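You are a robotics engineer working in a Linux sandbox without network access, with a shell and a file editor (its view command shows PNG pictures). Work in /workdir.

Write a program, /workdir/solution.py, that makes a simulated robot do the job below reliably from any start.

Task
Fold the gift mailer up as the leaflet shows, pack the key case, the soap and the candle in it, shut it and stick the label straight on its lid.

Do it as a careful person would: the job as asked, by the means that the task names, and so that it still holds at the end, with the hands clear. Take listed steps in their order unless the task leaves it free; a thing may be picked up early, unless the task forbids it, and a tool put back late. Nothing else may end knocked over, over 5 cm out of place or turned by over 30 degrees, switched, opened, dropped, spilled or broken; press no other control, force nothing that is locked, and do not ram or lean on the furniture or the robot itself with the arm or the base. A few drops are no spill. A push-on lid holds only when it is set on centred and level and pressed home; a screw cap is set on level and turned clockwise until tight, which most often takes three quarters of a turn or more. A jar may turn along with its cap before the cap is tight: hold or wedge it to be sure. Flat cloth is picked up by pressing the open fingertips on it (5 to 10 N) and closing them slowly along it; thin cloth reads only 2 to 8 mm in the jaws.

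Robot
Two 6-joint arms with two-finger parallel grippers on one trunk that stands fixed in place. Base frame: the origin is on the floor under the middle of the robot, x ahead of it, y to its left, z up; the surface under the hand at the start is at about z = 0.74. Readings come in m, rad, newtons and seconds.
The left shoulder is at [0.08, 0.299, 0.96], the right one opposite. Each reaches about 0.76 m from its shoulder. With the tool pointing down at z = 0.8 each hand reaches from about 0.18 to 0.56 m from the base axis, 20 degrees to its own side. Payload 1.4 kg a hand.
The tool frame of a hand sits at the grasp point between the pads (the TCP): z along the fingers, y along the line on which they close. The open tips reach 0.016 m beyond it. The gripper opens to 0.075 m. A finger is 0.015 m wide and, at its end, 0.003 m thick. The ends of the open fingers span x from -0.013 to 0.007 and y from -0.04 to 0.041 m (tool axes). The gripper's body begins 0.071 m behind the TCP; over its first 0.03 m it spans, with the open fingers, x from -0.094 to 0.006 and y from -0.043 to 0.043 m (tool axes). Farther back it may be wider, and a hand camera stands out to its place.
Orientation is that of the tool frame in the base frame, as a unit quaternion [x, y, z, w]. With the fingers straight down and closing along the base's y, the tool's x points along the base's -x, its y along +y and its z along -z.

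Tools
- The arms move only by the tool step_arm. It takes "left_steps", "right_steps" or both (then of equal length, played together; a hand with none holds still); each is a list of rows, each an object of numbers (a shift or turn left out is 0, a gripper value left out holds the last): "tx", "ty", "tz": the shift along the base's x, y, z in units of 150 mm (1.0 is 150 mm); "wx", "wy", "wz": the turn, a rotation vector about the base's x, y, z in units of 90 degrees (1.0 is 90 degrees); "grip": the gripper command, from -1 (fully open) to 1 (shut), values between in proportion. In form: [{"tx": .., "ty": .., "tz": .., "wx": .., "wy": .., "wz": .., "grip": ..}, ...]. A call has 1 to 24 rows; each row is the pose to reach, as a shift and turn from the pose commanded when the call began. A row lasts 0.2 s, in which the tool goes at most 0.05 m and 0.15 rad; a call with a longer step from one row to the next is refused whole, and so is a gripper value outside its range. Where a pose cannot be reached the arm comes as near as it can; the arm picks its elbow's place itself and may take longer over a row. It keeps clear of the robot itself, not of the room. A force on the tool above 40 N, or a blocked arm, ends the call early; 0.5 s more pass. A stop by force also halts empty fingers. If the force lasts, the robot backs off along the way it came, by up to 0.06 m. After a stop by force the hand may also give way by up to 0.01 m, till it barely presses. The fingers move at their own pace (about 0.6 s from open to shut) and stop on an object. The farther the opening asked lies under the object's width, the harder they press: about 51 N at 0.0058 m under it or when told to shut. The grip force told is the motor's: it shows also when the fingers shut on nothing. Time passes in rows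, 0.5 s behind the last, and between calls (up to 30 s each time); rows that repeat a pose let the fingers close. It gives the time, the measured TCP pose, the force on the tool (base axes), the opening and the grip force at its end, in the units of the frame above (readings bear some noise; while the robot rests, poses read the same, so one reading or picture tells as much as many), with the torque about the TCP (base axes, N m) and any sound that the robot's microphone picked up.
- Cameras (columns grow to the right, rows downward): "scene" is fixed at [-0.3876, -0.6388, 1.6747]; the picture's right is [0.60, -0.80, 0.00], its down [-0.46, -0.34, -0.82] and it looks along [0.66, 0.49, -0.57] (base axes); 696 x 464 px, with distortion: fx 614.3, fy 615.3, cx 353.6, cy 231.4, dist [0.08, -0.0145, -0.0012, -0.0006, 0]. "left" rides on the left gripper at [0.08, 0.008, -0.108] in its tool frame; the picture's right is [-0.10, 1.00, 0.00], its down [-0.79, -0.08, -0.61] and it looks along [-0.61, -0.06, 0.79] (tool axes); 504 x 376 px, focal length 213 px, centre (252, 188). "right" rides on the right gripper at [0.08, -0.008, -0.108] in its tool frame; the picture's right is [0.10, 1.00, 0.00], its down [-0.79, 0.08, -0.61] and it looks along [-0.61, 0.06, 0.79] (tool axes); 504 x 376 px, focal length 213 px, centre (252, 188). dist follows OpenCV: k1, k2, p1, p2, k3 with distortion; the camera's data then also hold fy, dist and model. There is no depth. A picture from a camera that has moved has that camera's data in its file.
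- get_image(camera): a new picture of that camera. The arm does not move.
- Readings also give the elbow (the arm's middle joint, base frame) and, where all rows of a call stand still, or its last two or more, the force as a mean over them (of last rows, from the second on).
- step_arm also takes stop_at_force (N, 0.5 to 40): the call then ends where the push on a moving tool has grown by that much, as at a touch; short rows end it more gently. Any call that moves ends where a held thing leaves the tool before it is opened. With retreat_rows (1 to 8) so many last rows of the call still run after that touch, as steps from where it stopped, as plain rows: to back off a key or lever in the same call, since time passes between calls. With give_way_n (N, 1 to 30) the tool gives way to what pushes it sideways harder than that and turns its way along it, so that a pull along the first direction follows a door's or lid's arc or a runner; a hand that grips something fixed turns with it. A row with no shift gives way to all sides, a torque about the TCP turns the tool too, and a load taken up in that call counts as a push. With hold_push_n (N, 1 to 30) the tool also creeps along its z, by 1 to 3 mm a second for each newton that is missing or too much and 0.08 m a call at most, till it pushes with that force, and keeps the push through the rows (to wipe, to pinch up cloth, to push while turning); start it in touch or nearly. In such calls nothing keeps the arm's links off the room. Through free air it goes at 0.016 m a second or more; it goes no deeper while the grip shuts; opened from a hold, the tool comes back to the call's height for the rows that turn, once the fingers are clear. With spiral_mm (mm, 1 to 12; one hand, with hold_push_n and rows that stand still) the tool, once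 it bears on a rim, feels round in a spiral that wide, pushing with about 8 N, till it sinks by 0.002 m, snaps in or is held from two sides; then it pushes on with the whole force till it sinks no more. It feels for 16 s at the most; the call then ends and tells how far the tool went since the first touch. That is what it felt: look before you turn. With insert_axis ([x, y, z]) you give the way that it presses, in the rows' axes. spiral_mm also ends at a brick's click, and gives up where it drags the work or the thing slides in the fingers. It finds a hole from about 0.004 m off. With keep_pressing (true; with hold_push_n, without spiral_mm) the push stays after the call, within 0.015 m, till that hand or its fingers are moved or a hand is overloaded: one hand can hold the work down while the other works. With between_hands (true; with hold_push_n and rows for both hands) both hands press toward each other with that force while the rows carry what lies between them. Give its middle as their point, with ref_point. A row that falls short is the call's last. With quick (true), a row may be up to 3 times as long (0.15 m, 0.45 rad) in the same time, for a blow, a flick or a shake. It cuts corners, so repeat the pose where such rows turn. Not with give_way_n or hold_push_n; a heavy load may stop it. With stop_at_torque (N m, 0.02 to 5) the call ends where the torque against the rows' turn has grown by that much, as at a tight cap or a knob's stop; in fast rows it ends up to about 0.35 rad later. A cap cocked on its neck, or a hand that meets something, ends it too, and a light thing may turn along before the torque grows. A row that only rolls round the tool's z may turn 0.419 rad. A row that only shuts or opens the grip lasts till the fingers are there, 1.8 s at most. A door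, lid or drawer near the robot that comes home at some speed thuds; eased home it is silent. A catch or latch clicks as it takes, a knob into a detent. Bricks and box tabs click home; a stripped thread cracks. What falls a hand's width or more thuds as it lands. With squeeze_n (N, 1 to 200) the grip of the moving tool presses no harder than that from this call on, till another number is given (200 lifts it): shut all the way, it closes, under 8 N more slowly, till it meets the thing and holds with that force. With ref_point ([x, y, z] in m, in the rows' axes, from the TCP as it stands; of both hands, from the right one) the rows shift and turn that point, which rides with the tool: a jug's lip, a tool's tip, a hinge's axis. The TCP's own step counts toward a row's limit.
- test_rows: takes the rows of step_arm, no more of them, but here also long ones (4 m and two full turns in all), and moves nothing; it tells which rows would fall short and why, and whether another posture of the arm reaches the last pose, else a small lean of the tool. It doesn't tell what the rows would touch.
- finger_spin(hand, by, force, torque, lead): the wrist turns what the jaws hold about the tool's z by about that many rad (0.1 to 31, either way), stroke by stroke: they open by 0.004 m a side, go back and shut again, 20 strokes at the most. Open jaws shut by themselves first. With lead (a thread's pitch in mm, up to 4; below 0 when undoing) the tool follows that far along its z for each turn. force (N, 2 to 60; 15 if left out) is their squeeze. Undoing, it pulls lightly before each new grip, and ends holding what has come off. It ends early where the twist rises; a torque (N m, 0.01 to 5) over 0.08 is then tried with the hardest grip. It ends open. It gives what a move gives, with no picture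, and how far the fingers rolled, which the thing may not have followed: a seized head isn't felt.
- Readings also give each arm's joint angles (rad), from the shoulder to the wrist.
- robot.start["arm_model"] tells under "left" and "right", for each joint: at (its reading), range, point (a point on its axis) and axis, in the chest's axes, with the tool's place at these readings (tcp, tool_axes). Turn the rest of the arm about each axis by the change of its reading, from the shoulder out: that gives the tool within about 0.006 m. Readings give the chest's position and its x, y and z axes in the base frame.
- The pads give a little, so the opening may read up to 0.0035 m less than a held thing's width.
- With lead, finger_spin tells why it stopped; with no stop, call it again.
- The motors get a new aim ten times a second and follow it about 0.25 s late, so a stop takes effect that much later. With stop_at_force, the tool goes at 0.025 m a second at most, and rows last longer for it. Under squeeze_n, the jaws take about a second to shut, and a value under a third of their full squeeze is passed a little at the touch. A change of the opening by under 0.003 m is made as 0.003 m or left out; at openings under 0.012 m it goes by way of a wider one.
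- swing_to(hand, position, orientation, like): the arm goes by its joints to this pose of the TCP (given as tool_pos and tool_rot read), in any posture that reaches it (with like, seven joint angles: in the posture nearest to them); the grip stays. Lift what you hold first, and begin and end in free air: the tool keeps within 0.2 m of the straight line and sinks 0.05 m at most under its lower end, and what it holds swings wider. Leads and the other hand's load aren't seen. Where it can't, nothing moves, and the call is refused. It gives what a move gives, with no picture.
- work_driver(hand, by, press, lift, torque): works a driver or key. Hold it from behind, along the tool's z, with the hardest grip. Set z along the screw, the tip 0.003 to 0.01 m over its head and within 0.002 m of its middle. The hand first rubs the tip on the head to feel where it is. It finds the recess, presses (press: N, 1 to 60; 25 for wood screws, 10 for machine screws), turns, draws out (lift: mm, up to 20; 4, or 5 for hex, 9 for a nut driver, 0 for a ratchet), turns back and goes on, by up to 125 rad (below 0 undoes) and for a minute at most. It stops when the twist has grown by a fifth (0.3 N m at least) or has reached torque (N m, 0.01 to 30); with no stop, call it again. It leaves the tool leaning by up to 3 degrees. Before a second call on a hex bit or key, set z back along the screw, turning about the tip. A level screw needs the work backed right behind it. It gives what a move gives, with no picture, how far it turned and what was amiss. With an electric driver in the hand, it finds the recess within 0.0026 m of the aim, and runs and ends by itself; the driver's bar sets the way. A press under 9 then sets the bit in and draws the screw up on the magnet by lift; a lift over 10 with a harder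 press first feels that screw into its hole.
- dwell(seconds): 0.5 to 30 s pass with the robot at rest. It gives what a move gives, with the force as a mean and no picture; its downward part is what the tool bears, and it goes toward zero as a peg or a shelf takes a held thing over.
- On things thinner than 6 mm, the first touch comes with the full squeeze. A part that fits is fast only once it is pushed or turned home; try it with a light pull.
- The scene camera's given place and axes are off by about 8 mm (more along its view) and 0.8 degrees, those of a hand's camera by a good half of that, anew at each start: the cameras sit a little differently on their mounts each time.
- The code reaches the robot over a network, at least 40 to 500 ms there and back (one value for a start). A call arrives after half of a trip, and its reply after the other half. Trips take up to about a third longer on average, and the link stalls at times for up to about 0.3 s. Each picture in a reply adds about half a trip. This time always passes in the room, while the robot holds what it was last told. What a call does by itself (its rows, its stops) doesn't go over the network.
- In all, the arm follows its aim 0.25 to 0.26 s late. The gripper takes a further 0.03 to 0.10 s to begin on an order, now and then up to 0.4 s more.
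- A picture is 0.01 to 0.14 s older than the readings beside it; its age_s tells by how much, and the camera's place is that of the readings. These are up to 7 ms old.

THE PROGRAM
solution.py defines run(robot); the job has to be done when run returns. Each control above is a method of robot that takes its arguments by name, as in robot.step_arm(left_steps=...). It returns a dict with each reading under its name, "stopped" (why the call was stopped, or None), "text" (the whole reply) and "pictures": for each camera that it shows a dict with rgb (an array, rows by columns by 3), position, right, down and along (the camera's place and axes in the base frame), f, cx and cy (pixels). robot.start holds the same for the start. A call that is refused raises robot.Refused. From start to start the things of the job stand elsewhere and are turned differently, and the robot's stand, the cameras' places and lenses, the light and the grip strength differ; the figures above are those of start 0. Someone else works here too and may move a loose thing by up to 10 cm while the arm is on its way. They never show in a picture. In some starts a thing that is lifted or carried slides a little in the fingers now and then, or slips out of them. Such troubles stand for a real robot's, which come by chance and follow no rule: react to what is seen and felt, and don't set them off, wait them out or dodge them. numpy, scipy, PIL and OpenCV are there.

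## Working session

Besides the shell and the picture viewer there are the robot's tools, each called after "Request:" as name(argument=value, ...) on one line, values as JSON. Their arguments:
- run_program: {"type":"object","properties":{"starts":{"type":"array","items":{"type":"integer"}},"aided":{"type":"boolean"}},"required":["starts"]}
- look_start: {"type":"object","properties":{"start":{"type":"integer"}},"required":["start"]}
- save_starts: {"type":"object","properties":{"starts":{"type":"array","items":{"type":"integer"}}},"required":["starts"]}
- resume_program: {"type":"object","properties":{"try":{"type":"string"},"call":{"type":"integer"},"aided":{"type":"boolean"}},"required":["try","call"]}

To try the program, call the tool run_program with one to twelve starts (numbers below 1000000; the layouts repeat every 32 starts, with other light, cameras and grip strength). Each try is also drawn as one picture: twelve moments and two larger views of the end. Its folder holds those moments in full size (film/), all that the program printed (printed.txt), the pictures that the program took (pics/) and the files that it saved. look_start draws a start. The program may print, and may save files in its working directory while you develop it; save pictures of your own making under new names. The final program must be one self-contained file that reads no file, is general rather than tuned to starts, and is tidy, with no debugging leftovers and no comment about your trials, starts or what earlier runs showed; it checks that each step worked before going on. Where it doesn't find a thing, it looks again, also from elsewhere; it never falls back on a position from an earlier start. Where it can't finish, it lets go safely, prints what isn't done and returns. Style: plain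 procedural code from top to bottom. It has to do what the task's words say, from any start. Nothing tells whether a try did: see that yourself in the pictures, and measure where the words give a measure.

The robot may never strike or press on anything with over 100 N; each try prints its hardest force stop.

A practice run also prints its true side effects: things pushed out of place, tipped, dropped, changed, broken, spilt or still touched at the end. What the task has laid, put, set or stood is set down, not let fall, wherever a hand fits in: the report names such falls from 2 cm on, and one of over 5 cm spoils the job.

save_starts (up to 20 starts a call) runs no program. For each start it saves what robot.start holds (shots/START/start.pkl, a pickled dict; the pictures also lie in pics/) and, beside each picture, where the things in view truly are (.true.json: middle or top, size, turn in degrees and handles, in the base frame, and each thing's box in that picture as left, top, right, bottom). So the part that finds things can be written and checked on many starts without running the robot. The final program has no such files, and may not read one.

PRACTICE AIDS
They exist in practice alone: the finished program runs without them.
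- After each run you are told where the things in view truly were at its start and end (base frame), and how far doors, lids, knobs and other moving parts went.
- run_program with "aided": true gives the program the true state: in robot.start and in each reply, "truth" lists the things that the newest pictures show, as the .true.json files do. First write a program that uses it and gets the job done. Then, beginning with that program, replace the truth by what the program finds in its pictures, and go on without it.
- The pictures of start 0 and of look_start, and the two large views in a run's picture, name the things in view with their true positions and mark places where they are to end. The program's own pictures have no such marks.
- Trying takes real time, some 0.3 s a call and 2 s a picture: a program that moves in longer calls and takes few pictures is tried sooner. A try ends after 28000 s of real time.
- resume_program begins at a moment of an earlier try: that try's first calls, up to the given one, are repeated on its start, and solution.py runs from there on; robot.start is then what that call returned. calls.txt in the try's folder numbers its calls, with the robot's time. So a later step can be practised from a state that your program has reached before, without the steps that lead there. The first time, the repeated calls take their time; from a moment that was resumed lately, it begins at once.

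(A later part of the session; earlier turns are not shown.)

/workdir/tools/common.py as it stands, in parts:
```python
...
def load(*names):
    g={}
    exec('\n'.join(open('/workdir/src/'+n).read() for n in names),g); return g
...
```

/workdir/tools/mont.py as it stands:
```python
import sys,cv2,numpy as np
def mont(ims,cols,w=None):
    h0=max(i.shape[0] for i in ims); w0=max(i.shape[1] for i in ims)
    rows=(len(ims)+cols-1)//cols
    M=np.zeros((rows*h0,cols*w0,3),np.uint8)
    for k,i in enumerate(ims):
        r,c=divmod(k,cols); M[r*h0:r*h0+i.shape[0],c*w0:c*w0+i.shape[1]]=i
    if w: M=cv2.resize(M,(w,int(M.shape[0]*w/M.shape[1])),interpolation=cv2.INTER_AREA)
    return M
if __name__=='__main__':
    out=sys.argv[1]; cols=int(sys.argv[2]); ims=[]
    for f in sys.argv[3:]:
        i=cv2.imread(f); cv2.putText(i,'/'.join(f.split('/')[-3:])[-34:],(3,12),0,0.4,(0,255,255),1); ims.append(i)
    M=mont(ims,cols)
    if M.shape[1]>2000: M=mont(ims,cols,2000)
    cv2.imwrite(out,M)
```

Request:
run_program(starts=[0,1,2,3,4,5], aided=true)

```text
start 0: the program ran to its end; ended at 42 s after 25 calls; force stops 0; side effects: none; picture: runs/050_start0/film.png
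truly, at the start (base frame, m): gift mailer middle [0.321, 0.067, 0.741], turned -92.0 degrees; key case middle [0.398, 0.435, 0.748], turned -178.0 degrees; gift mailer inside top [0.325, 0.067, 0.743], turned -92.0 degrees; soap middle [0.473, 0.303, 0.748], turned -167.0 degrees; candle middle [0.578, 0.405, 0.749], turned -177.0 degrees; label middle [0.5, -0.338, 0.815], turned -56.0 degrees; gift mailer right front ear middle [0.231, -0.037, 0.741], turned to -0.0 degrees (shut 90.0, open 0.0); gift mailer right outer wall middle [0.315, -0.056, 0.741], turned to -0.0 degrees (shut 90.0, open 0.0); gift mailer right wall top middle [0.314, -0.094, 0.741], turned to -0.0 degrees (shut 90.0, open 0.0); gift mailer right inner wall middle [0.312, -0.13, 0.741], turned to -0.0 degrees (shut 90.0, open 0.0); gift mailer front wall middle [0.235, 0.071, 0.741], turned to -0.0 degrees (shut 90.0, open 0.0); gift mailer left inner wall middle [0.329, 0.265, 0.741], turned to -0.0 degrees (shut 90.0, open 0.0); gift mailer right back ear middle [0.4, -0.044, 0.741], turned to 0.0 degrees (shut 90.0, open 0.0); gift mailer left wall top middle [0.327, 0.228, 0.741], turned to -0.0 degrees (shut 90.0, open 0.0); gift mailer left outer wall middle [0.326, 0.19, 0.741], turned to -0.0 degrees (shut 90.0, open 0.0); gift mailer left front ear middle [0.241, 0.178, 0.741], turned to -0.0 degrees (shut 90.0, open 0.0)
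truly, at the end (base frame, m): gift mailer middle [0.321, 0.067, 0.741], turned -92.0 degrees; key case middle [0.398, 0.435, 0.748], turned -178.0 degrees; gift mailer inside top [0.325, 0.067, 0.743], turned -92.0 degrees; soap middle [0.473, 0.303, 0.748], turned -167.0 degrees; candle middle [0.578, 0.405, 0.749], turned -177.0 degrees; label middle [0.5, -0.338, 0.815], turned -56.0 degrees; gift mailer left inner wall middle [0.329, 0.265, 0.741], turned to -0.0 degrees (shut 90.0, open 0.0); gift mailer right lid wing middle [0.486, -0.042, 0.741], turned to 0.0 degrees (shut 90.0, open 0.0); gift mailer left wall top middle [0.327, 0.228, 0.741], turned to -0.0 degrees (shut 90.0, open 0.0); leaflet middle [0.757, -0.09, 0.873], turned -93.0 degrees; gift mailer left back ear middle [0.41, 0.171, 0.741], turned to 0.0 degrees (shut 90.0, open 0.0); label feeder middle [0.532, -0.316, 0.777], turned -56.0 degrees; gift mailer left outer wall middle [0.326, 0.19, 0.741], turned to -0.0 degrees (shut 90.0, open 0.0); gift mailer left lid wing middle [0.495, 0.162, 0.741], turned to 0.0 degrees (shut 90.0, open 0.0); gift mailer right back ear middle [0.4, -0.044, 0.741], turned to 0.0 degrees (shut 90.0, open 0.0); gift mailer tuck flap middle [0.571, 0.056, 0.741], turned to -0.0 degrees (shut 90.0, open 0.0)
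truly, parts that move: gift mailer right front ear turns from 90 (shut) to 0 (open) degrees: -0 at the start, -0 to -0 on the way, -0 at the end; gift mailer right outer wall turns from 90 (shut) to 0 (open) degrees: -0 at the start, -0 to -0 on the way, -0 at the end; gift mailer right wall top turns from 90 (shut) to 0 (open) degrees: -0 at the start, -0 to -0 on the way, -0 at the end; gift mailer right inner wall turns from 90 (shut) to 0 (open) degrees: -0 at the start, -0 to -0 on the way, -0 at the end; gift mailer front wall turns from 90 (shut) to 0 (open) degrees: -0 at the start, -0 to -0 on the way, -0 at the end; gift mailer left inner wall turns from 90 (shut) to 0 (open) degrees: -0 at the start, -0 to -0 on the way, -0 at the end; gift mailer right back ear turns from 90 (shut) to 0 (open) degrees: 0 at the start, 0 to 0 on the way, 0 at the end; gift mailer left wall top turns from 90 (shut) to 0 (open) degrees: -0 at the start, -0 to -0 on the way, -0 at the end
[np.True_, np.True_, np.True_, np.True_, np.True_, np.True_, np.True_]
survey [0 0 -0|0 -0 -0] 
MARK survey 17
solution.py:1115: UserWarning: Optimal rotation is not uniquely or poorly defined for the given sets of vectors.
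  R = Rotation.align_vectors(B - B.mean(0), A - A.mean(0))[0].as_matrix()

start 1: the program ran to its end; ended at 42 s after 25 calls; force stops 0; side effects: none; picture: runs/050_start1/film.png
truly, at the start (base frame, m): gift mailer middle [0.476, 0.043, 0.741], turned 119.0 degrees; key case middle [0.288, 0.488, 0.748], turned -33.0 degrees; gift mailer inside top [0.472, 0.041, 0.743], turned 119.0 degrees; soap middle [0.304, 0.351, 0.748], turned -180.0 degrees; candle middle [0.408, 0.374, 0.749], turned -90.0 degrees; label middle [0.293, -0.325, 0.815], turned -112.0 degrees; label feeder middle [0.328, -0.34, 0.777], turned -112.0 degrees; gift mailer right inner wall middle [0.381, 0.217, 0.741], turned to -0.0 degrees (shut 90.0, open 0.0); gift mailer right wall top middle [0.399, 0.184, 0.741], turned to -0.0 degrees (shut 90.0, open 0.0); gift mailer right outer wall middle [0.417, 0.151, 0.741], turned to -0.0 degrees (shut 90.0, open 0.0); gift mailer right back ear middle [0.35, 0.097, 0.741], turned to 0.0 degrees (shut 90.0, open 0.0); gift mailer left lid wing middle [0.375, -0.128, 0.741], turned to 0.0 degrees (shut 90.0, open 0.0); gift mailer right lid wing middle [0.278, 0.052, 0.741], turned to 0.0 degrees (shut 90.0, open 0.0); gift mailer right front ear middle [0.499, 0.178, 0.741], turned to -0.0 degrees (shut 90.0, open 0.0); gift mailer tuck flap middle [0.255, -0.077, 0.741], turned to -0.0 degrees (shut 90.0, open 0.0); gift mailer left back ear middle [0.453, -0.092, 0.741], turned to 0.0 degrees (shut 90.0, open 0.0)
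truly, at the end (base frame, m): gift mailer middle [0.476, 0.043, 0.741], turned 119.0 degrees; key case middle [0.288, 0.488, 0.748], turned -33.0 degrees; gift mailer inside top [0.472, 0.041, 0.743], turned 119.0 degrees; soap middle [0.304, 0.351, 0.748], turned -180.0 degrees; candle middle [0.408, 0.374, 0.749], turned -90.0 degrees; label middle [0.293, -0.325, 0.815], turned -112.0 degrees; gift mailer left wall top middle [0.553, -0.098, 0.741], turned to -0.0 degrees (shut 90.0, open 0.0); gift mailer left inner wall middle [0.57, -0.131, 0.741], turned to -0.0 degrees (shut 90.0, open 0.0); gift mailer left outer wall middle [0.535, -0.065, 0.741], turned to -0.0 degrees (shut 90.0, open 0.0); gift mailer right inner wall middle [0.381, 0.217, 0.741], turned to -0.0 degrees (shut 90.0, open 0.0); gift mailer left back ear middle [0.453, -0.092, 0.741], turned to 0.0 degrees (shut 90.0, open 0.0); gift mailer left front ear middle [0.601, -0.011, 0.741], turned to -0.0 degrees (shut 90.0, open 0.0); gift mailer right wall top middle [0.399, 0.184, 0.741], turned to -0.0 degrees (shut 90.0, open 0.0); leaflet middle [0.762, -0.061, 0.873], turned -91.0 degrees; gift mailer right front ear middle [0.499, 0.178, 0.741], turned to -0.0 degrees (shut 90.0, open 0.0); gift mailer right outer wall middle [0.417, 0.151, 0.741], turned to -0.0 degrees (shut 90.0, open 0.0)
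truly, parts that move: gift mailer right inner wall turns from 90 (shut) to 0 (open) degrees: -0 at the start, -0 to -0 on the way, -0 at the end; gift mailer right wall top turns from 90 (shut) to 0 (open) degrees: -0 at the start, -0 to -0 on the way, -0 at the end; gift mailer right outer wall turns from 90 (shut) to 0 (open) degrees: -0 at the start, -0 to -0 on the way, -0 at the end; gift mailer right back ear turns from 90 (shut) to 0 (open) degrees: 0 at the start, 0 to 0 on the way, 0 at the end; gift mailer left lid wing turns from 90 (shut) to 0 (open) degrees: 0 at the start, 0 to 0 on the way, 0 at the end; gift mailer right lid wing turns from 90 (shut) to 0 (open) degrees: 0 at the start, 0 to 0 on the way, 0 at the end; gift mailer right front ear turns from 90 (shut) to 0 (open) degrees: -0 at the start, -0 to -0 on the way, -0 at the end; gift mailer tuck flap turns from 90 (shut) to 0 (open) degrees: -0 at the start, -0 to -0 on the way, -0 at the end
solution.py:1115: UserWarning: Optimal rotation is not uniquely or poorly defined for the given sets of vectors.
  R = Rotation.align_vectors(B - B.mean(0), A - A.mean(0))[0].as_matrix()
[np.True_, np.True_, np.True_, np.True_, np.True_, np.True_, np.True_]
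survey [-0 0 -0|0 0 0] 
MARK survey 17

start 2: the program ran to its end; ended at 46 s after 25 calls; force stops 0; side effects: none; picture: runs/050_start2/film.png
truly, at the start (base frame, m): gift mailer middle [0.467, -0.006, 0.741], turned -172.0 degrees; key case middle [0.645, 0.223, 0.748], turned 25.0 degrees; gift mailer inside top [0.468, -0.01, 0.743], turned -172.0 degrees; soap middle [0.367, 0.237, 0.748], turned -67.0 degrees; candle middle [0.548, 0.293, 0.749], turned 170.0 degrees; label middle [0.562, -0.402, 0.815], turned -117.0 degrees; gift mailer right front ear middle [0.349, 0.063, 0.741], turned to -0.0 degrees (shut 90.0, open 0.0); gift mailer front wall middle [0.455, 0.079, 0.741], turned to 0.0 degrees (shut 90.0, open 0.0); gift mailer right wall top middle [0.308, -0.028, 0.741], turned to -0.0 degrees (shut 90.0, open 0.0); gift mailer right inner wall middle [0.272, -0.033, 0.741], turned to -0.0 degrees (shut 90.0, open 0.0); gift mailer right outer wall middle [0.346, -0.023, 0.741], turned to -0.0 degrees (shut 90.0, open 0.0); gift mailer right lid wing middle [0.39, -0.188, 0.741], turned to 0.0 degrees (shut 90.0, open 0.0); label feeder middle [0.595, -0.42, 0.777], turned -117.0 degrees; gift mailer tuck flap middle [0.503, -0.254, 0.741], turned to -0.0 degrees (shut 90.0, open 0.0); gift mailer left front ear middle [0.562, 0.093, 0.741], turned to -0.0 degrees (shut 90.0, open 0.0); gift mailer right back ear middle [0.373, -0.104, 0.741], turned to 0.0 degrees (shut 90.0, open 0.0)
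truly, at the end (base frame, m): gift mailer middle [0.467, -0.006, 0.741], turned -172.0 degrees; key case middle [0.645, 0.223, 0.748], turned 25.0 degrees; gift mailer inside top [0.468, -0.01, 0.743], turned -172.0 degrees; soap middle [0.367, 0.237, 0.748], turned -67.0 degrees; candle middle [0.548, 0.293, 0.749], turned 170.0 degrees; label middle [0.562, -0.402, 0.815], turned -117.0 degrees; gift mailer left lid wing middle [0.593, -0.159, 0.741], turned to 0.0 degrees (shut 90.0, open 0.0); gift mailer left back ear middle [0.586, -0.074, 0.741], turned to 0.0 degrees (shut 90.0, open 0.0); gift mailer back wall middle [0.48, -0.091, 0.741], turned to -0.0 degrees (shut 90.0, open 0.0); gift mailer lid middle [0.491, -0.174, 0.741], turned to -0.0 degrees (shut 90.0, open 0.0); gift mailer tuck flap middle [0.503, -0.254, 0.741], turned to -0.0 degrees (shut 90.0, open 0.0); gift mailer left outer wall middle [0.589, 0.012, 0.741], turned to -0.0 degrees (shut 90.0, open 0.0); gift mailer left wall top middle [0.627, 0.017, 0.741], turned to -0.0 degrees (shut 90.0, open 0.0); gift mailer right lid wing middle [0.39, -0.188, 0.741], turned to 0.0 degrees (shut 90.0, open 0.0); gift mailer right back ear middle [0.373, -0.104, 0.741], turned to 0.0 degrees (shut 90.0, open 0.0); gift mailer left inner wall middle [0.663, 0.022, 0.741], turned to -0.0 degrees (shut 90.0, open 0.0)
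truly, parts that move: gift mailer right front ear turns from 90 (shut) to 0 (open) degrees: -0 at the start, -0 to -0 on the way, -0 at the end; gift mailer front wall turns from 90 (shut) to 0 (open) degrees: 0 at the start, 0 to 0 on the way, 0 at the end; gift mailer right wall top turns from 90 (shut) to 0 (open) degrees: -0 at the start, -0 to -0 on the way, -0 at the end; gift mailer right inner wall turns from 90 (shut) to 0 (open) degrees: -0 at the start, -0 to -0 on the way, -0 at the end; gift mailer right outer wall turns from 90 (shut) to 0 (open) degrees: -0 at the start, -0 to -0 on the way, -0 at the end; gift mailer right lid wing turns from 90 (shut) to 0 (open) degrees: 0 at the start, 0 to 0 on the way, 0 at the end; gift mailer tuck flap turns from 90 (shut) to 0 (open) degrees: -0 at the start, -0 to -0 on the way, -0 at the end; gift mailer left front ear turns from 90 (shut) to 0 (open) degrees: -0 at the start, -0 to -0 on the way, -0 at the end
[np.True_, np.True_, np.True_, np.True_, np.True_, np.True_, np.True_]
survey [?] 
MARK survey 17

start 3: the program ran to its end; ended at 43 s after 25 calls; force stops 0; side effects: none; picture: runs/050_start3/film.png
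truly, at the start (base frame, m): gift mailer middle [0.372, -0.022, 0.741], turned -97.0 degrees; key case middle [0.589, 0.3, 0.748], turned -3.0 degrees; gift mailer inside top [0.376, -0.023, 0.743], turned -97.0 degrees; soap middle [0.569, 0.208, 0.748], turned 38.0 degrees; candle middle [0.601, 0.417, 0.749], turned 88.0 degrees; label middle [0.491, -0.403, 0.815], turned -60.0 degrees; gift mailer right front ear middle [0.275, -0.118, 0.741], turned to -0.0 degrees (shut 90.0, open 0.0); gift mailer right outer wall middle [0.357, -0.144, 0.741], turned to -0.0 degrees (shut 90.0, open 0.0); gift mailer right wall top middle [0.352, -0.182, 0.741], turned to -0.0 degrees (shut 90.0, open 0.0); gift mailer right inner wall middle [0.347, -0.218, 0.741], turned to -0.0 degrees (shut 90.0, open 0.0); gift mailer front wall middle [0.287, -0.011, 0.741], turned to -0.0 degrees (shut 90.0, open 0.0); gift mailer right back ear middle [0.442, -0.14, 0.741], turned to 0.0 degrees (shut 90.0, open 0.0); gift mailer back wall middle [0.458, -0.033, 0.741], turned to -0.0 degrees (shut 90.0, open 0.0); gift mailer left front ear middle [0.302, 0.095, 0.741], turned to -0.0 degrees (shut 90.0, open 0.0); gift mailer right lid wing middle [0.528, -0.145, 0.741], turned to 0.0 degrees (shut 90.0, open 0.0); gift mailer left outer wall middle [0.388, 0.1, 0.741], turned to -0.0 degrees (shut 90.0, open 0.0)
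truly, at the end (base frame, m): gift mailer middle [0.372, -0.022, 0.741], turned -97.0 degrees; key case middle [0.589, 0.3, 0.748], turned -3.0 degrees; soap middle [0.569, 0.208, 0.748], turned 38.0 degrees; candle middle [0.601, 0.417, 0.749], turned 88.0 degrees; label middle [0.491, -0.403, 0.815], turned -60.0 degrees; gift mailer right lid wing middle [0.528, -0.145, 0.741], turned to 0.0 degrees (shut 90.0, open 0.0); gift mailer lid middle [0.541, -0.044, 0.741], turned to -0.0 degrees (shut 90.0, open 0.0); gift mailer tuck flap middle [0.621, -0.054, 0.741], turned to -0.0 degrees (shut 90.0, open 0.0); gift mailer right back ear middle [0.442, -0.14, 0.741], turned to 0.0 degrees (shut 90.0, open 0.0); gift mailer back wall middle [0.458, -0.033, 0.741], turned to -0.0 degrees (shut 90.0, open 0.0); gift mailer left inner wall middle [0.397, 0.174, 0.741], turned to -0.0 degrees (shut 90.0, open 0.0); gift mailer left wall top middle [0.393, 0.137, 0.741], turned to -0.0 degrees (shut 90.0, open 0.0); gift mailer left lid wing middle [0.554, 0.058, 0.741], turned to 0.0 degrees (shut 90.0, open 0.0); gift mailer right outer wall middle [0.357, -0.144, 0.741], turned to -0.0 degrees (shut 90.0, open 0.0); gift mailer right wall top middle [0.352, -0.182, 0.741], turned to -0.0 degrees (shut 90.0, open 0.0); gift mailer left back ear middle [0.47, 0.074, 0.741], turned to 0.0 degrees (shut 90.0, open 0.0)
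truly, parts that move: gift mailer right front ear turns from 90 (shut) to 0 (open) degrees: -0 at the start, -0 to -0 on the way, -0 at the end; gift mailer right outer wall turns from 90 (shut) to 0 (open) degrees: -0 at the start, -0 to -0 on the way, -0 at the end; gift mailer right wall top turns from 90 (shut) to 0 (open) degrees: -0 at the start, -0 to -0 on the way, -0 at the end; gift mailer right inner wall turns from 90 (shut) to 0 (open) degrees: -0 at the start, -0 to -0 on the way, -0 at the end; gift mailer front wall turns from 90 (shut) to 0 (open) degrees: -0 at the start, -0 to -0 on the way, -0 at the end; gift mailer right back ear turns from 90 (shut) to 0 (open) degrees: 0 at the start, 0 to 0 on the way, 0 at the end; gift mailer back wall turns from 90 (shut) to 0 (open) degrees: -0 at the start, -0 to -0 on the way, -0 at the end; gift mailer left front ear turns from 90 (shut) to 0 (open) degrees: -0 at the start, -0 to -0 on the way, -0 at the end
solution.py:1115: UserWarning: Optimal rotation is not uniquely or poorly defined for the given sets of vectors.
  R = Rotation.align_vectors(B - B.mean(0), A - A.mean(0))[0].as_matrix()
[np.True_, np.True_, np.True_, np.True_, np.True_, np.True_, np.True_]
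survey [0 0 -0|0 -0 -0] 
MARK survey 17

start 4: the program ran to its end; ended at 47 s after 25 calls; force stops 0; side effects: none; picture: runs/050_start4/film.png
truly, at the start (base frame, m): gift mailer middle [0.378, 0.089, 0.741], turned -72.0 degrees; key case middle [0.446, 0.409, 0.748], turned 5.0 degrees; gift mailer inside top [0.382, 0.091, 0.743], turned -72.0 degrees; soap middle [0.615, 0.397, 0.748], turned 32.0 degrees; candle middle [0.33, 0.457, 0.749], turned 157.0 degrees; label middle [0.498, -0.233, 0.815], turned -118.0 degrees; gift mailer left inner wall middle [0.316, 0.277, 0.741], turned to -0.0 degrees (shut 90.0, open 0.0); gift mailer left wall top middle [0.328, 0.242, 0.741], turned to -0.0 degrees (shut 90.0, open 0.0); gift mailer left outer wall middle [0.34, 0.206, 0.741], turned to -0.0 degrees (shut 90.0, open 0.0); gift mailer left back ear middle [0.425, 0.218, 0.741], turned to 0.0 degrees (shut 90.0, open 0.0); gift mailer left front ear middle [0.264, 0.166, 0.741], turned to -0.0 degrees (shut 90.0, open 0.0); label feeder middle [0.531, -0.251, 0.777], turned -118.0 degrees; gift mailer left lid wing middle [0.507, 0.239, 0.741], turned to 0.0 degrees (shut 90.0, open 0.0); gift mailer back wall middle [0.46, 0.116, 0.741], turned to -0.0 degrees (shut 90.0, open 0.0); gift mailer front wall middle [0.296, 0.063, 0.741], turned to 0.0 degrees (shut 90.0, open 0.0); gift mailer lid middle [0.54, 0.142, 0.741], turned to -0.0 degrees (shut 90.0, open 0.0)
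truly, at the end (base frame, m): gift mailer middle [0.378, 0.089, 0.741], turned -72.0 degrees; key case middle [0.446, 0.409, 0.748], turned 5.0 degrees; gift mailer inside top [0.382, 0.091, 0.743], turned -72.0 degrees; soap middle [0.615, 0.397, 0.748], turned 32.0 degrees; candle middle [0.33, 0.457, 0.749], turned 157.0 degrees; label middle [0.498, -0.233, 0.815], turned -118.0 degrees; label feeder middle [0.531, -0.251, 0.777], turned -118.0 degrees; gift mailer left back ear middle [0.425, 0.218, 0.741], turned to 0.0 degrees (shut 90.0, open 0.0); gift mailer left inner wall middle [0.316, 0.277, 0.741], turned to -0.0 degrees (shut 90.0, open 0.0); gift mailer left lid wing middle [0.507, 0.239, 0.741], turned to 0.0 degrees (shut 90.0, open 0.0); gift mailer left wall top middle [0.328, 0.242, 0.741], turned to -0.0 degrees (shut 90.0, open 0.0); gift mailer right inner wall middle [0.439, -0.099, 0.741], turned to -0.0 degrees (shut 90.0, open 0.0); gift mailer left outer wall middle [0.34, 0.206, 0.741], turned to -0.0 degrees (shut 90.0, open 0.0); gift mailer right wall top middle [0.428, -0.063, 0.741], turned to -0.0 degrees (shut 90.0, open 0.0); gift mailer right back ear middle [0.492, 0.013, 0.741], turned to 0.0 degrees (shut 90.0, open 0.0); gift mailer right outer wall middle [0.416, -0.027, 0.741], turned to -0.0 degrees (shut 90.0, open 0.0)
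truly, parts that move: gift mailer left inner wall turns from 90 (shut) to 0 (open) degrees: -0 at the start, -0 to -0 on the way, -0 at the end; gift mailer left wall top turns from 90 (shut) to 0 (open) degrees: -0 at the start, -0 to -0 on the way, -0 at the end; gift mailer left outer wall turns from 90 (shut) to 0 (open) degrees: -0 at the start, -0 to -0 on the way, -0 at the end; gift mailer left back ear turns from 90 (shut) to 0 (open) degrees: 0 at the start, 0 to 0 on the way, 0 at the end; gift mailer left front ear turns from 90 (shut) to 0 (open) degrees: -0 at the start, -0 to -0 on the way, -0 at the end; gift mailer left lid wing turns from 90 (shut) to 0 (open) degrees: 0 at the start, 0 to 0 on the way, 0 at the end; gift mailer back wall turns from 90 (shut) to 0 (open) degrees: -0 at the start, -0 to -0 on the way, -0 at the end; gift mailer front wall turns from 90 (shut) to 0 (open) degrees: 0 at the start, 0 to 0 on the way, 0 at the end
solution.py:1115: UserWarning: Optimal rotation is not uniquely or poorly defined for the given sets of vectors.
  R = Rotation.align_vectors(B - B.mean(0), A - A.mean(0))[0].as_matrix()
[np.True_, np.True_, np.True_, np.True_, np.True_, np.True_, np.True_]
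survey [0 0 -0|0 -0 -0] 
MARK survey 17

start 5: the program ran to its end; ended at 47 s after 25 calls; force stops 0; side effects: none; picture: runs/050_start5/film.png
truly, at the start (base frame, m): gift mailer middle [0.414, -0.116, 0.741], turned -89.0 degrees; key case middle [0.344, 0.245, 0.748], turned 83.0 degrees; gift mailer inside top [0.418, -0.116, 0.743], turned -89.0 degrees; soap middle [0.564, 0.192, 0.748], turned -46.0 degrees; candle middle [0.441, 0.399, 0.749], turned 160.0 degrees; label middle [0.502, -0.415, 0.815], turned -96.0 degrees; gift mailer front wall middle [0.328, -0.117, 0.741], turned to 0.0 degrees (shut 90.0, open 0.0); gift mailer left front ear middle [0.328, -0.009, 0.741], turned to -0.0 degrees (shut 90.0, open 0.0); gift mailer right front ear middle [0.331, -0.225, 0.741], turned to -0.0 degrees (shut 90.0, open 0.0); gift mailer left outer wall middle [0.412, 0.007, 0.741], turned to -0.0 degrees (shut 90.0, open 0.0); gift mailer right outer wall middle [0.415, -0.239, 0.741], turned to -0.0 degrees (shut 90.0, open 0.0); gift mailer back wall middle [0.5, -0.115, 0.741], turned to -0.0 degrees (shut 90.0, open 0.0); gift mailer left wall top middle [0.412, 0.045, 0.741], turned to -0.0 degrees (shut 90.0, open 0.0); gift mailer right wall top middle [0.416, -0.277, 0.741], turned to -0.0 degrees (shut 90.0, open 0.0); gift mailer left back ear middle [0.497, -0.007, 0.741], turned to 0.0 degrees (shut 90.0, open 0.0); gift mailer right back ear middle [0.5, -0.222, 0.741], turned to 0.0 degrees (shut 90.0, open 0.0)
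truly, at the end (base frame, m): gift mailer middle [0.414, -0.116, 0.741], turned -89.0 degrees; key case middle [0.344, 0.245, 0.748], turned 83.0 degrees; gift mailer inside top [0.418, -0.116, 0.743], turned -89.0 degrees; soap middle [0.564, 0.192, 0.748], turned -46.0 degrees; candle middle [0.441, 0.399, 0.749], turned 160.0 degrees; label middle [0.502, -0.415, 0.815], turned -96.0 degrees; gift mailer lid middle [0.584, -0.114, 0.741], turned to -0.0 degrees (shut 90.0, open 0.0); gift mailer back wall middle [0.5, -0.115, 0.741], turned to -0.0 degrees (shut 90.0, open 0.0); gift mailer right lid wing middle [0.585, -0.216, 0.741], turned to 0.0 degrees (shut 90.0, open 0.0); gift mailer left lid wing middle [0.582, -0.011, 0.741], turned to 0.0 degrees (shut 90.0, open 0.0); gift mailer tuck flap middle [0.665, -0.113, 0.741], turned to -0.0 degrees (shut 90.0, open 0.0); gift mailer right back ear middle [0.5, -0.222, 0.741], turned to 0.0 degrees (shut 90.0, open 0.0); gift mailer left back ear middle [0.497, -0.007, 0.741], turned to 0.0 degrees (shut 90.0, open 0.0); gift mailer right outer wall middle [0.415, -0.239, 0.741], turned to -0.0 degrees (shut 90.0, open 0.0); gift mailer left outer wall middle [0.412, 0.007, 0.741], turned to -0.0 degrees (shut 90.0, open 0.0); leaflet middle [0.814, -0.09, 0.873], turned -90.0 degrees
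truly, parts that move: gift mailer front wall turns from 90 (shut) to 0 (open) degrees: 0 at the start, 0 to 0 on the way, 0 at the end; gift mailer left front ear turns from 90 (shut) to 0 (open) degrees: -0 at the start, -0 to -0 on the way, -0 at the end; gift mailer right front ear turns from 90 (shut) to 0 (open) degrees: -0 at the start, -0 to -0 on the way, -0 at the end; gift mailer left outer wall turns from 90 (shut) to 0 (open) degrees: -0 at the start, -0 to -0 on the way, -0 at the end; gift mailer right outer wall turns from 90 (shut) to 0 (open) degrees: -0 at the start, -0 to -0 on the way, -0 at the end; gift mailer back wall turns from 90 (shut) to 0 (open) degrees: -0 at the start, -0 to -0 on the way, -0 at the end; gift mailer left wall top turns from 90 (shut) to 0 (open) degrees: -0 at the start, -0 to -0 on the way, -0 at the end; gift mailer right wall top turns from 90 (shut) to 0 (open) degrees: -0 at the start, -0 to -0 on the way, -0 at the end
[np.True_, np.True_, np.True_, np.True_, np.True_, np.True_, np.True_]
survey [0 0 -0|0 -0 -0] 
MARK survey 17
```

```bash
cd /workdir; ls -l --time-style=full-iso runs/05*/log.pkl
```

```text
-rw-r--r-- 1 agent agent 7434128 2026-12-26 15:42:24.216533395 +0000 runs/050_start0/log.pkl
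-rw-r--r-- 1 agent agent 7427699 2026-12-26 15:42:24.228533394 +0000 runs/050_start1/log.pkl
-rw-r--r-- 1 agent agent 7423518 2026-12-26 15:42:54.256532046 +0000 runs/050_start2/log.pkl
-rw-r--r-- 1 agent agent 7433494 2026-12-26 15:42:26.000533315 +0000 runs/050_start3/log.pkl
-rw-r--r-- 1 agent agent 7433002 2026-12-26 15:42:32.192533037 +0000 runs/050_start4/log.pkl
-rw-r--r-- 1 agent agent 7432060 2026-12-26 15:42:54.684532027 +0000 runs/050_start5/log.pkl
```

```bash
cd /workdir; python3 - <<'E'
import sys; sys.path.insert(0,'tools')
from common import *
ims=[]
for s in (0,2,5):
    L=pickle.load(open(f'runs/050_start{s}/log.pkl','rb'))[0]
    P=[e[1]['pictures'][e[2]]['rgb'][...,::-1] for e in L if e[0]=='get_image'][-5:]
    ims+=[P[0],P[2],P[3]]
cv2.imwrite('tmp/m.png',mont(ims,3))
ims=[]
for s in range(6):
    L=pickle.load(open(f'runs/050_start{s}/log.pkl','rb'))[0]
    ims+=[[e[1]['pictures'][e[2]]['rgb'][...,::-1] for e in L if e[0]=='get_image'][-1]]
cv2.imwrite('tmp/m2.png',mont(ims,3))
E
```

```text
(no output)
```

View /workdir/tmp/m.png

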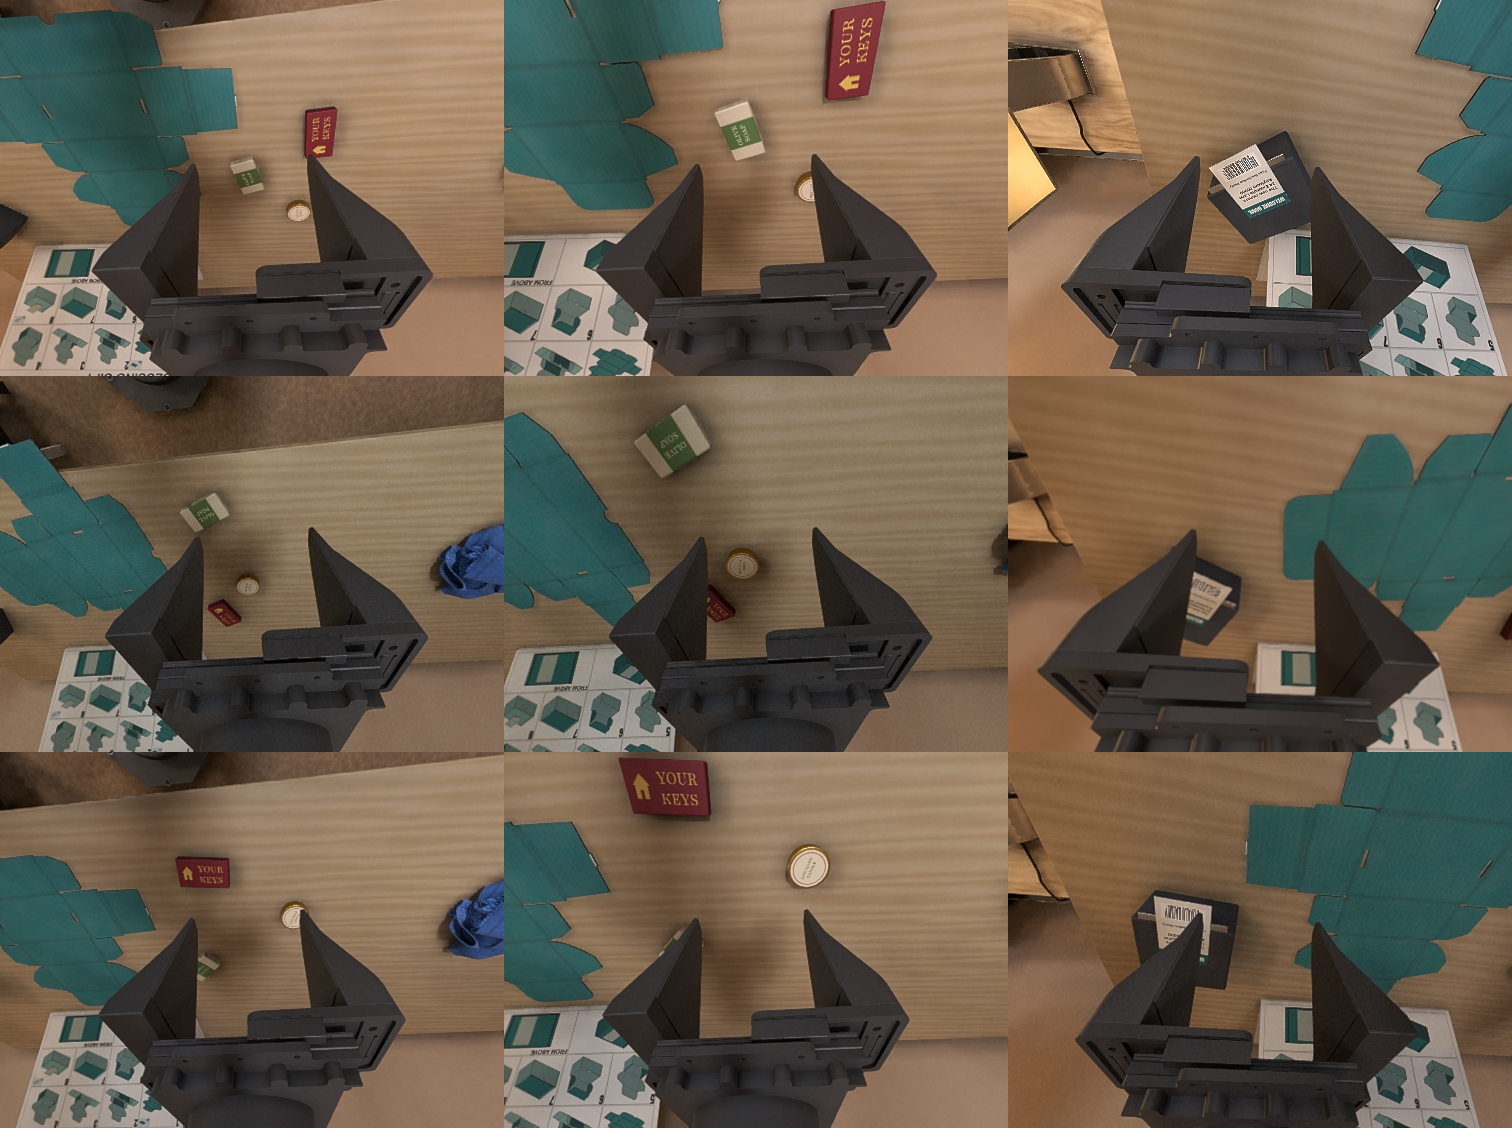

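View /workdir/tmp/m2.png

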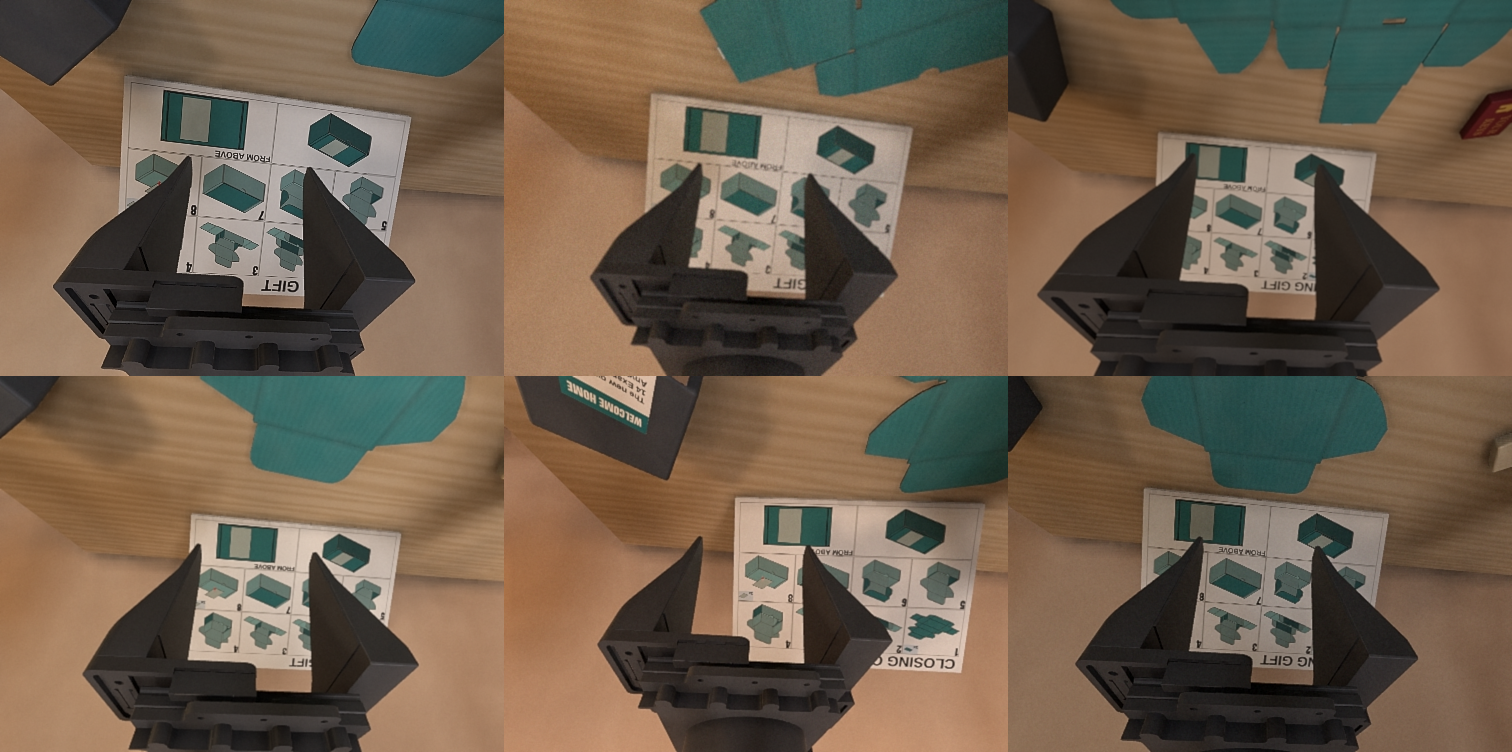

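```bash
cd /workdir && python3 - <<'E'
import sys; sys.path.insert(0,'tools')
from common import *
ims=[cv2.imread(f)[::-1,::-1] for f in sorted(glob.glob('runs/005_start8/pics/0[01]*_left.png'))[1:]]
cv2.imwrite('tmp/m.png',mont([cv2.resize(i,None,fx=.7,fy=.7,interpolation=cv2.INTER_AREA) for i in ims],4))
E
```

```text
(no output)
```

View /workdir/tmp/m.png

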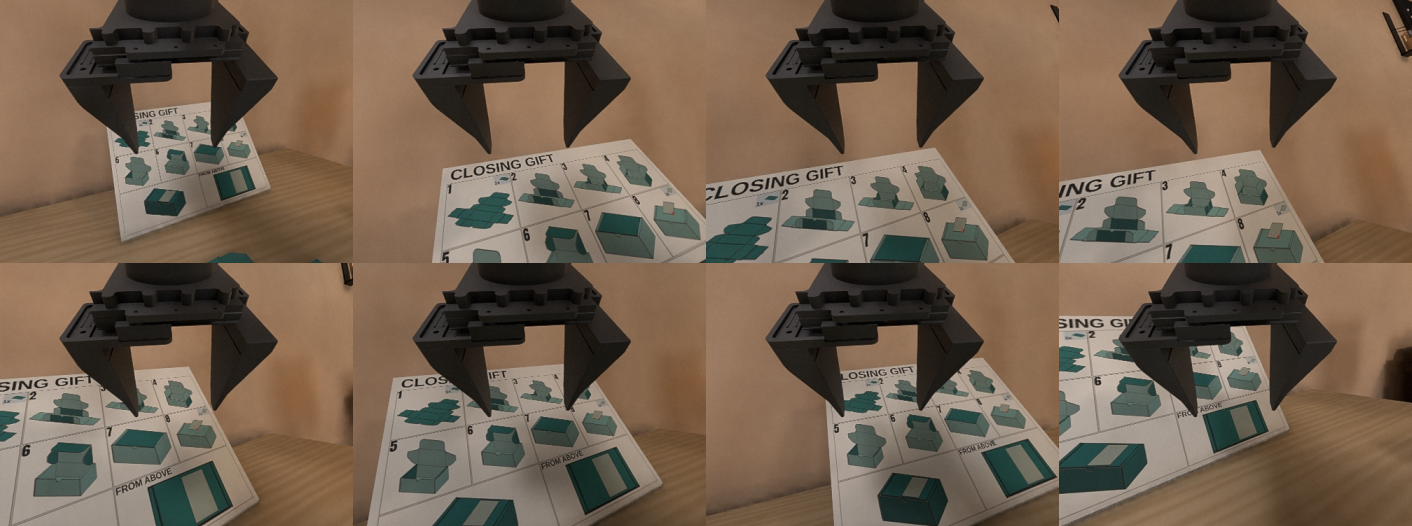

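```bash
cd /workdir && python3 - <<'E'
import sys; sys.path.insert(0,'tools')
from common import *
L=pickle.load(open(f'runs/050_start0/log.pkl','rb'))[0]
a=[e[1]['pictures'][e[2]]['rgb'][...,::-1] for e in L if e[0]=='get_image'][-1]
f=sorted(glob.glob('runs/005_start8/pics/0[01]*_left.png'))[1:]
b=cv2.imread(f[6])[::-1,::-1];c=cv2.imread(f[1])[::-1,::-1]
U=lambda im,k:cv2.convertScaleAbs(cv2.resize(im,None,fx=k,fy=k,interpolation=cv2.INTER_CUBIC),alpha=1.6)
A=U(a[80:160,150:270][::-1,::-1],6);B=U(c[255:375,400:504],4);C=U(b[285:375,235:355],5)
im=np.zeros((480,720+416+600,3),'u1');im[:480,:720]=A;im[:,720:1136]=B;im[:450,1136:]=C
cv2.imwrite('tmp/m.png',im)
E
```

```text
(no output)
```

View /workdir/tmp/m.png

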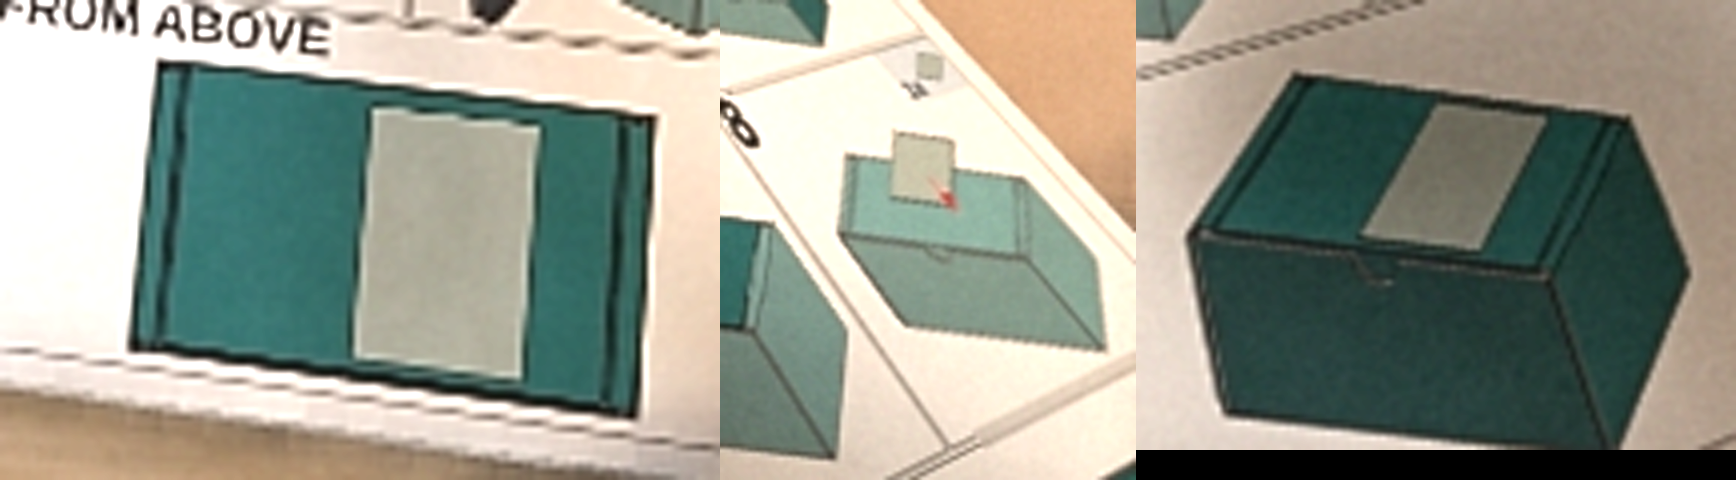

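```bash
cd /workdir; python3 tools/layouts.py
```

```text
(no output)
```

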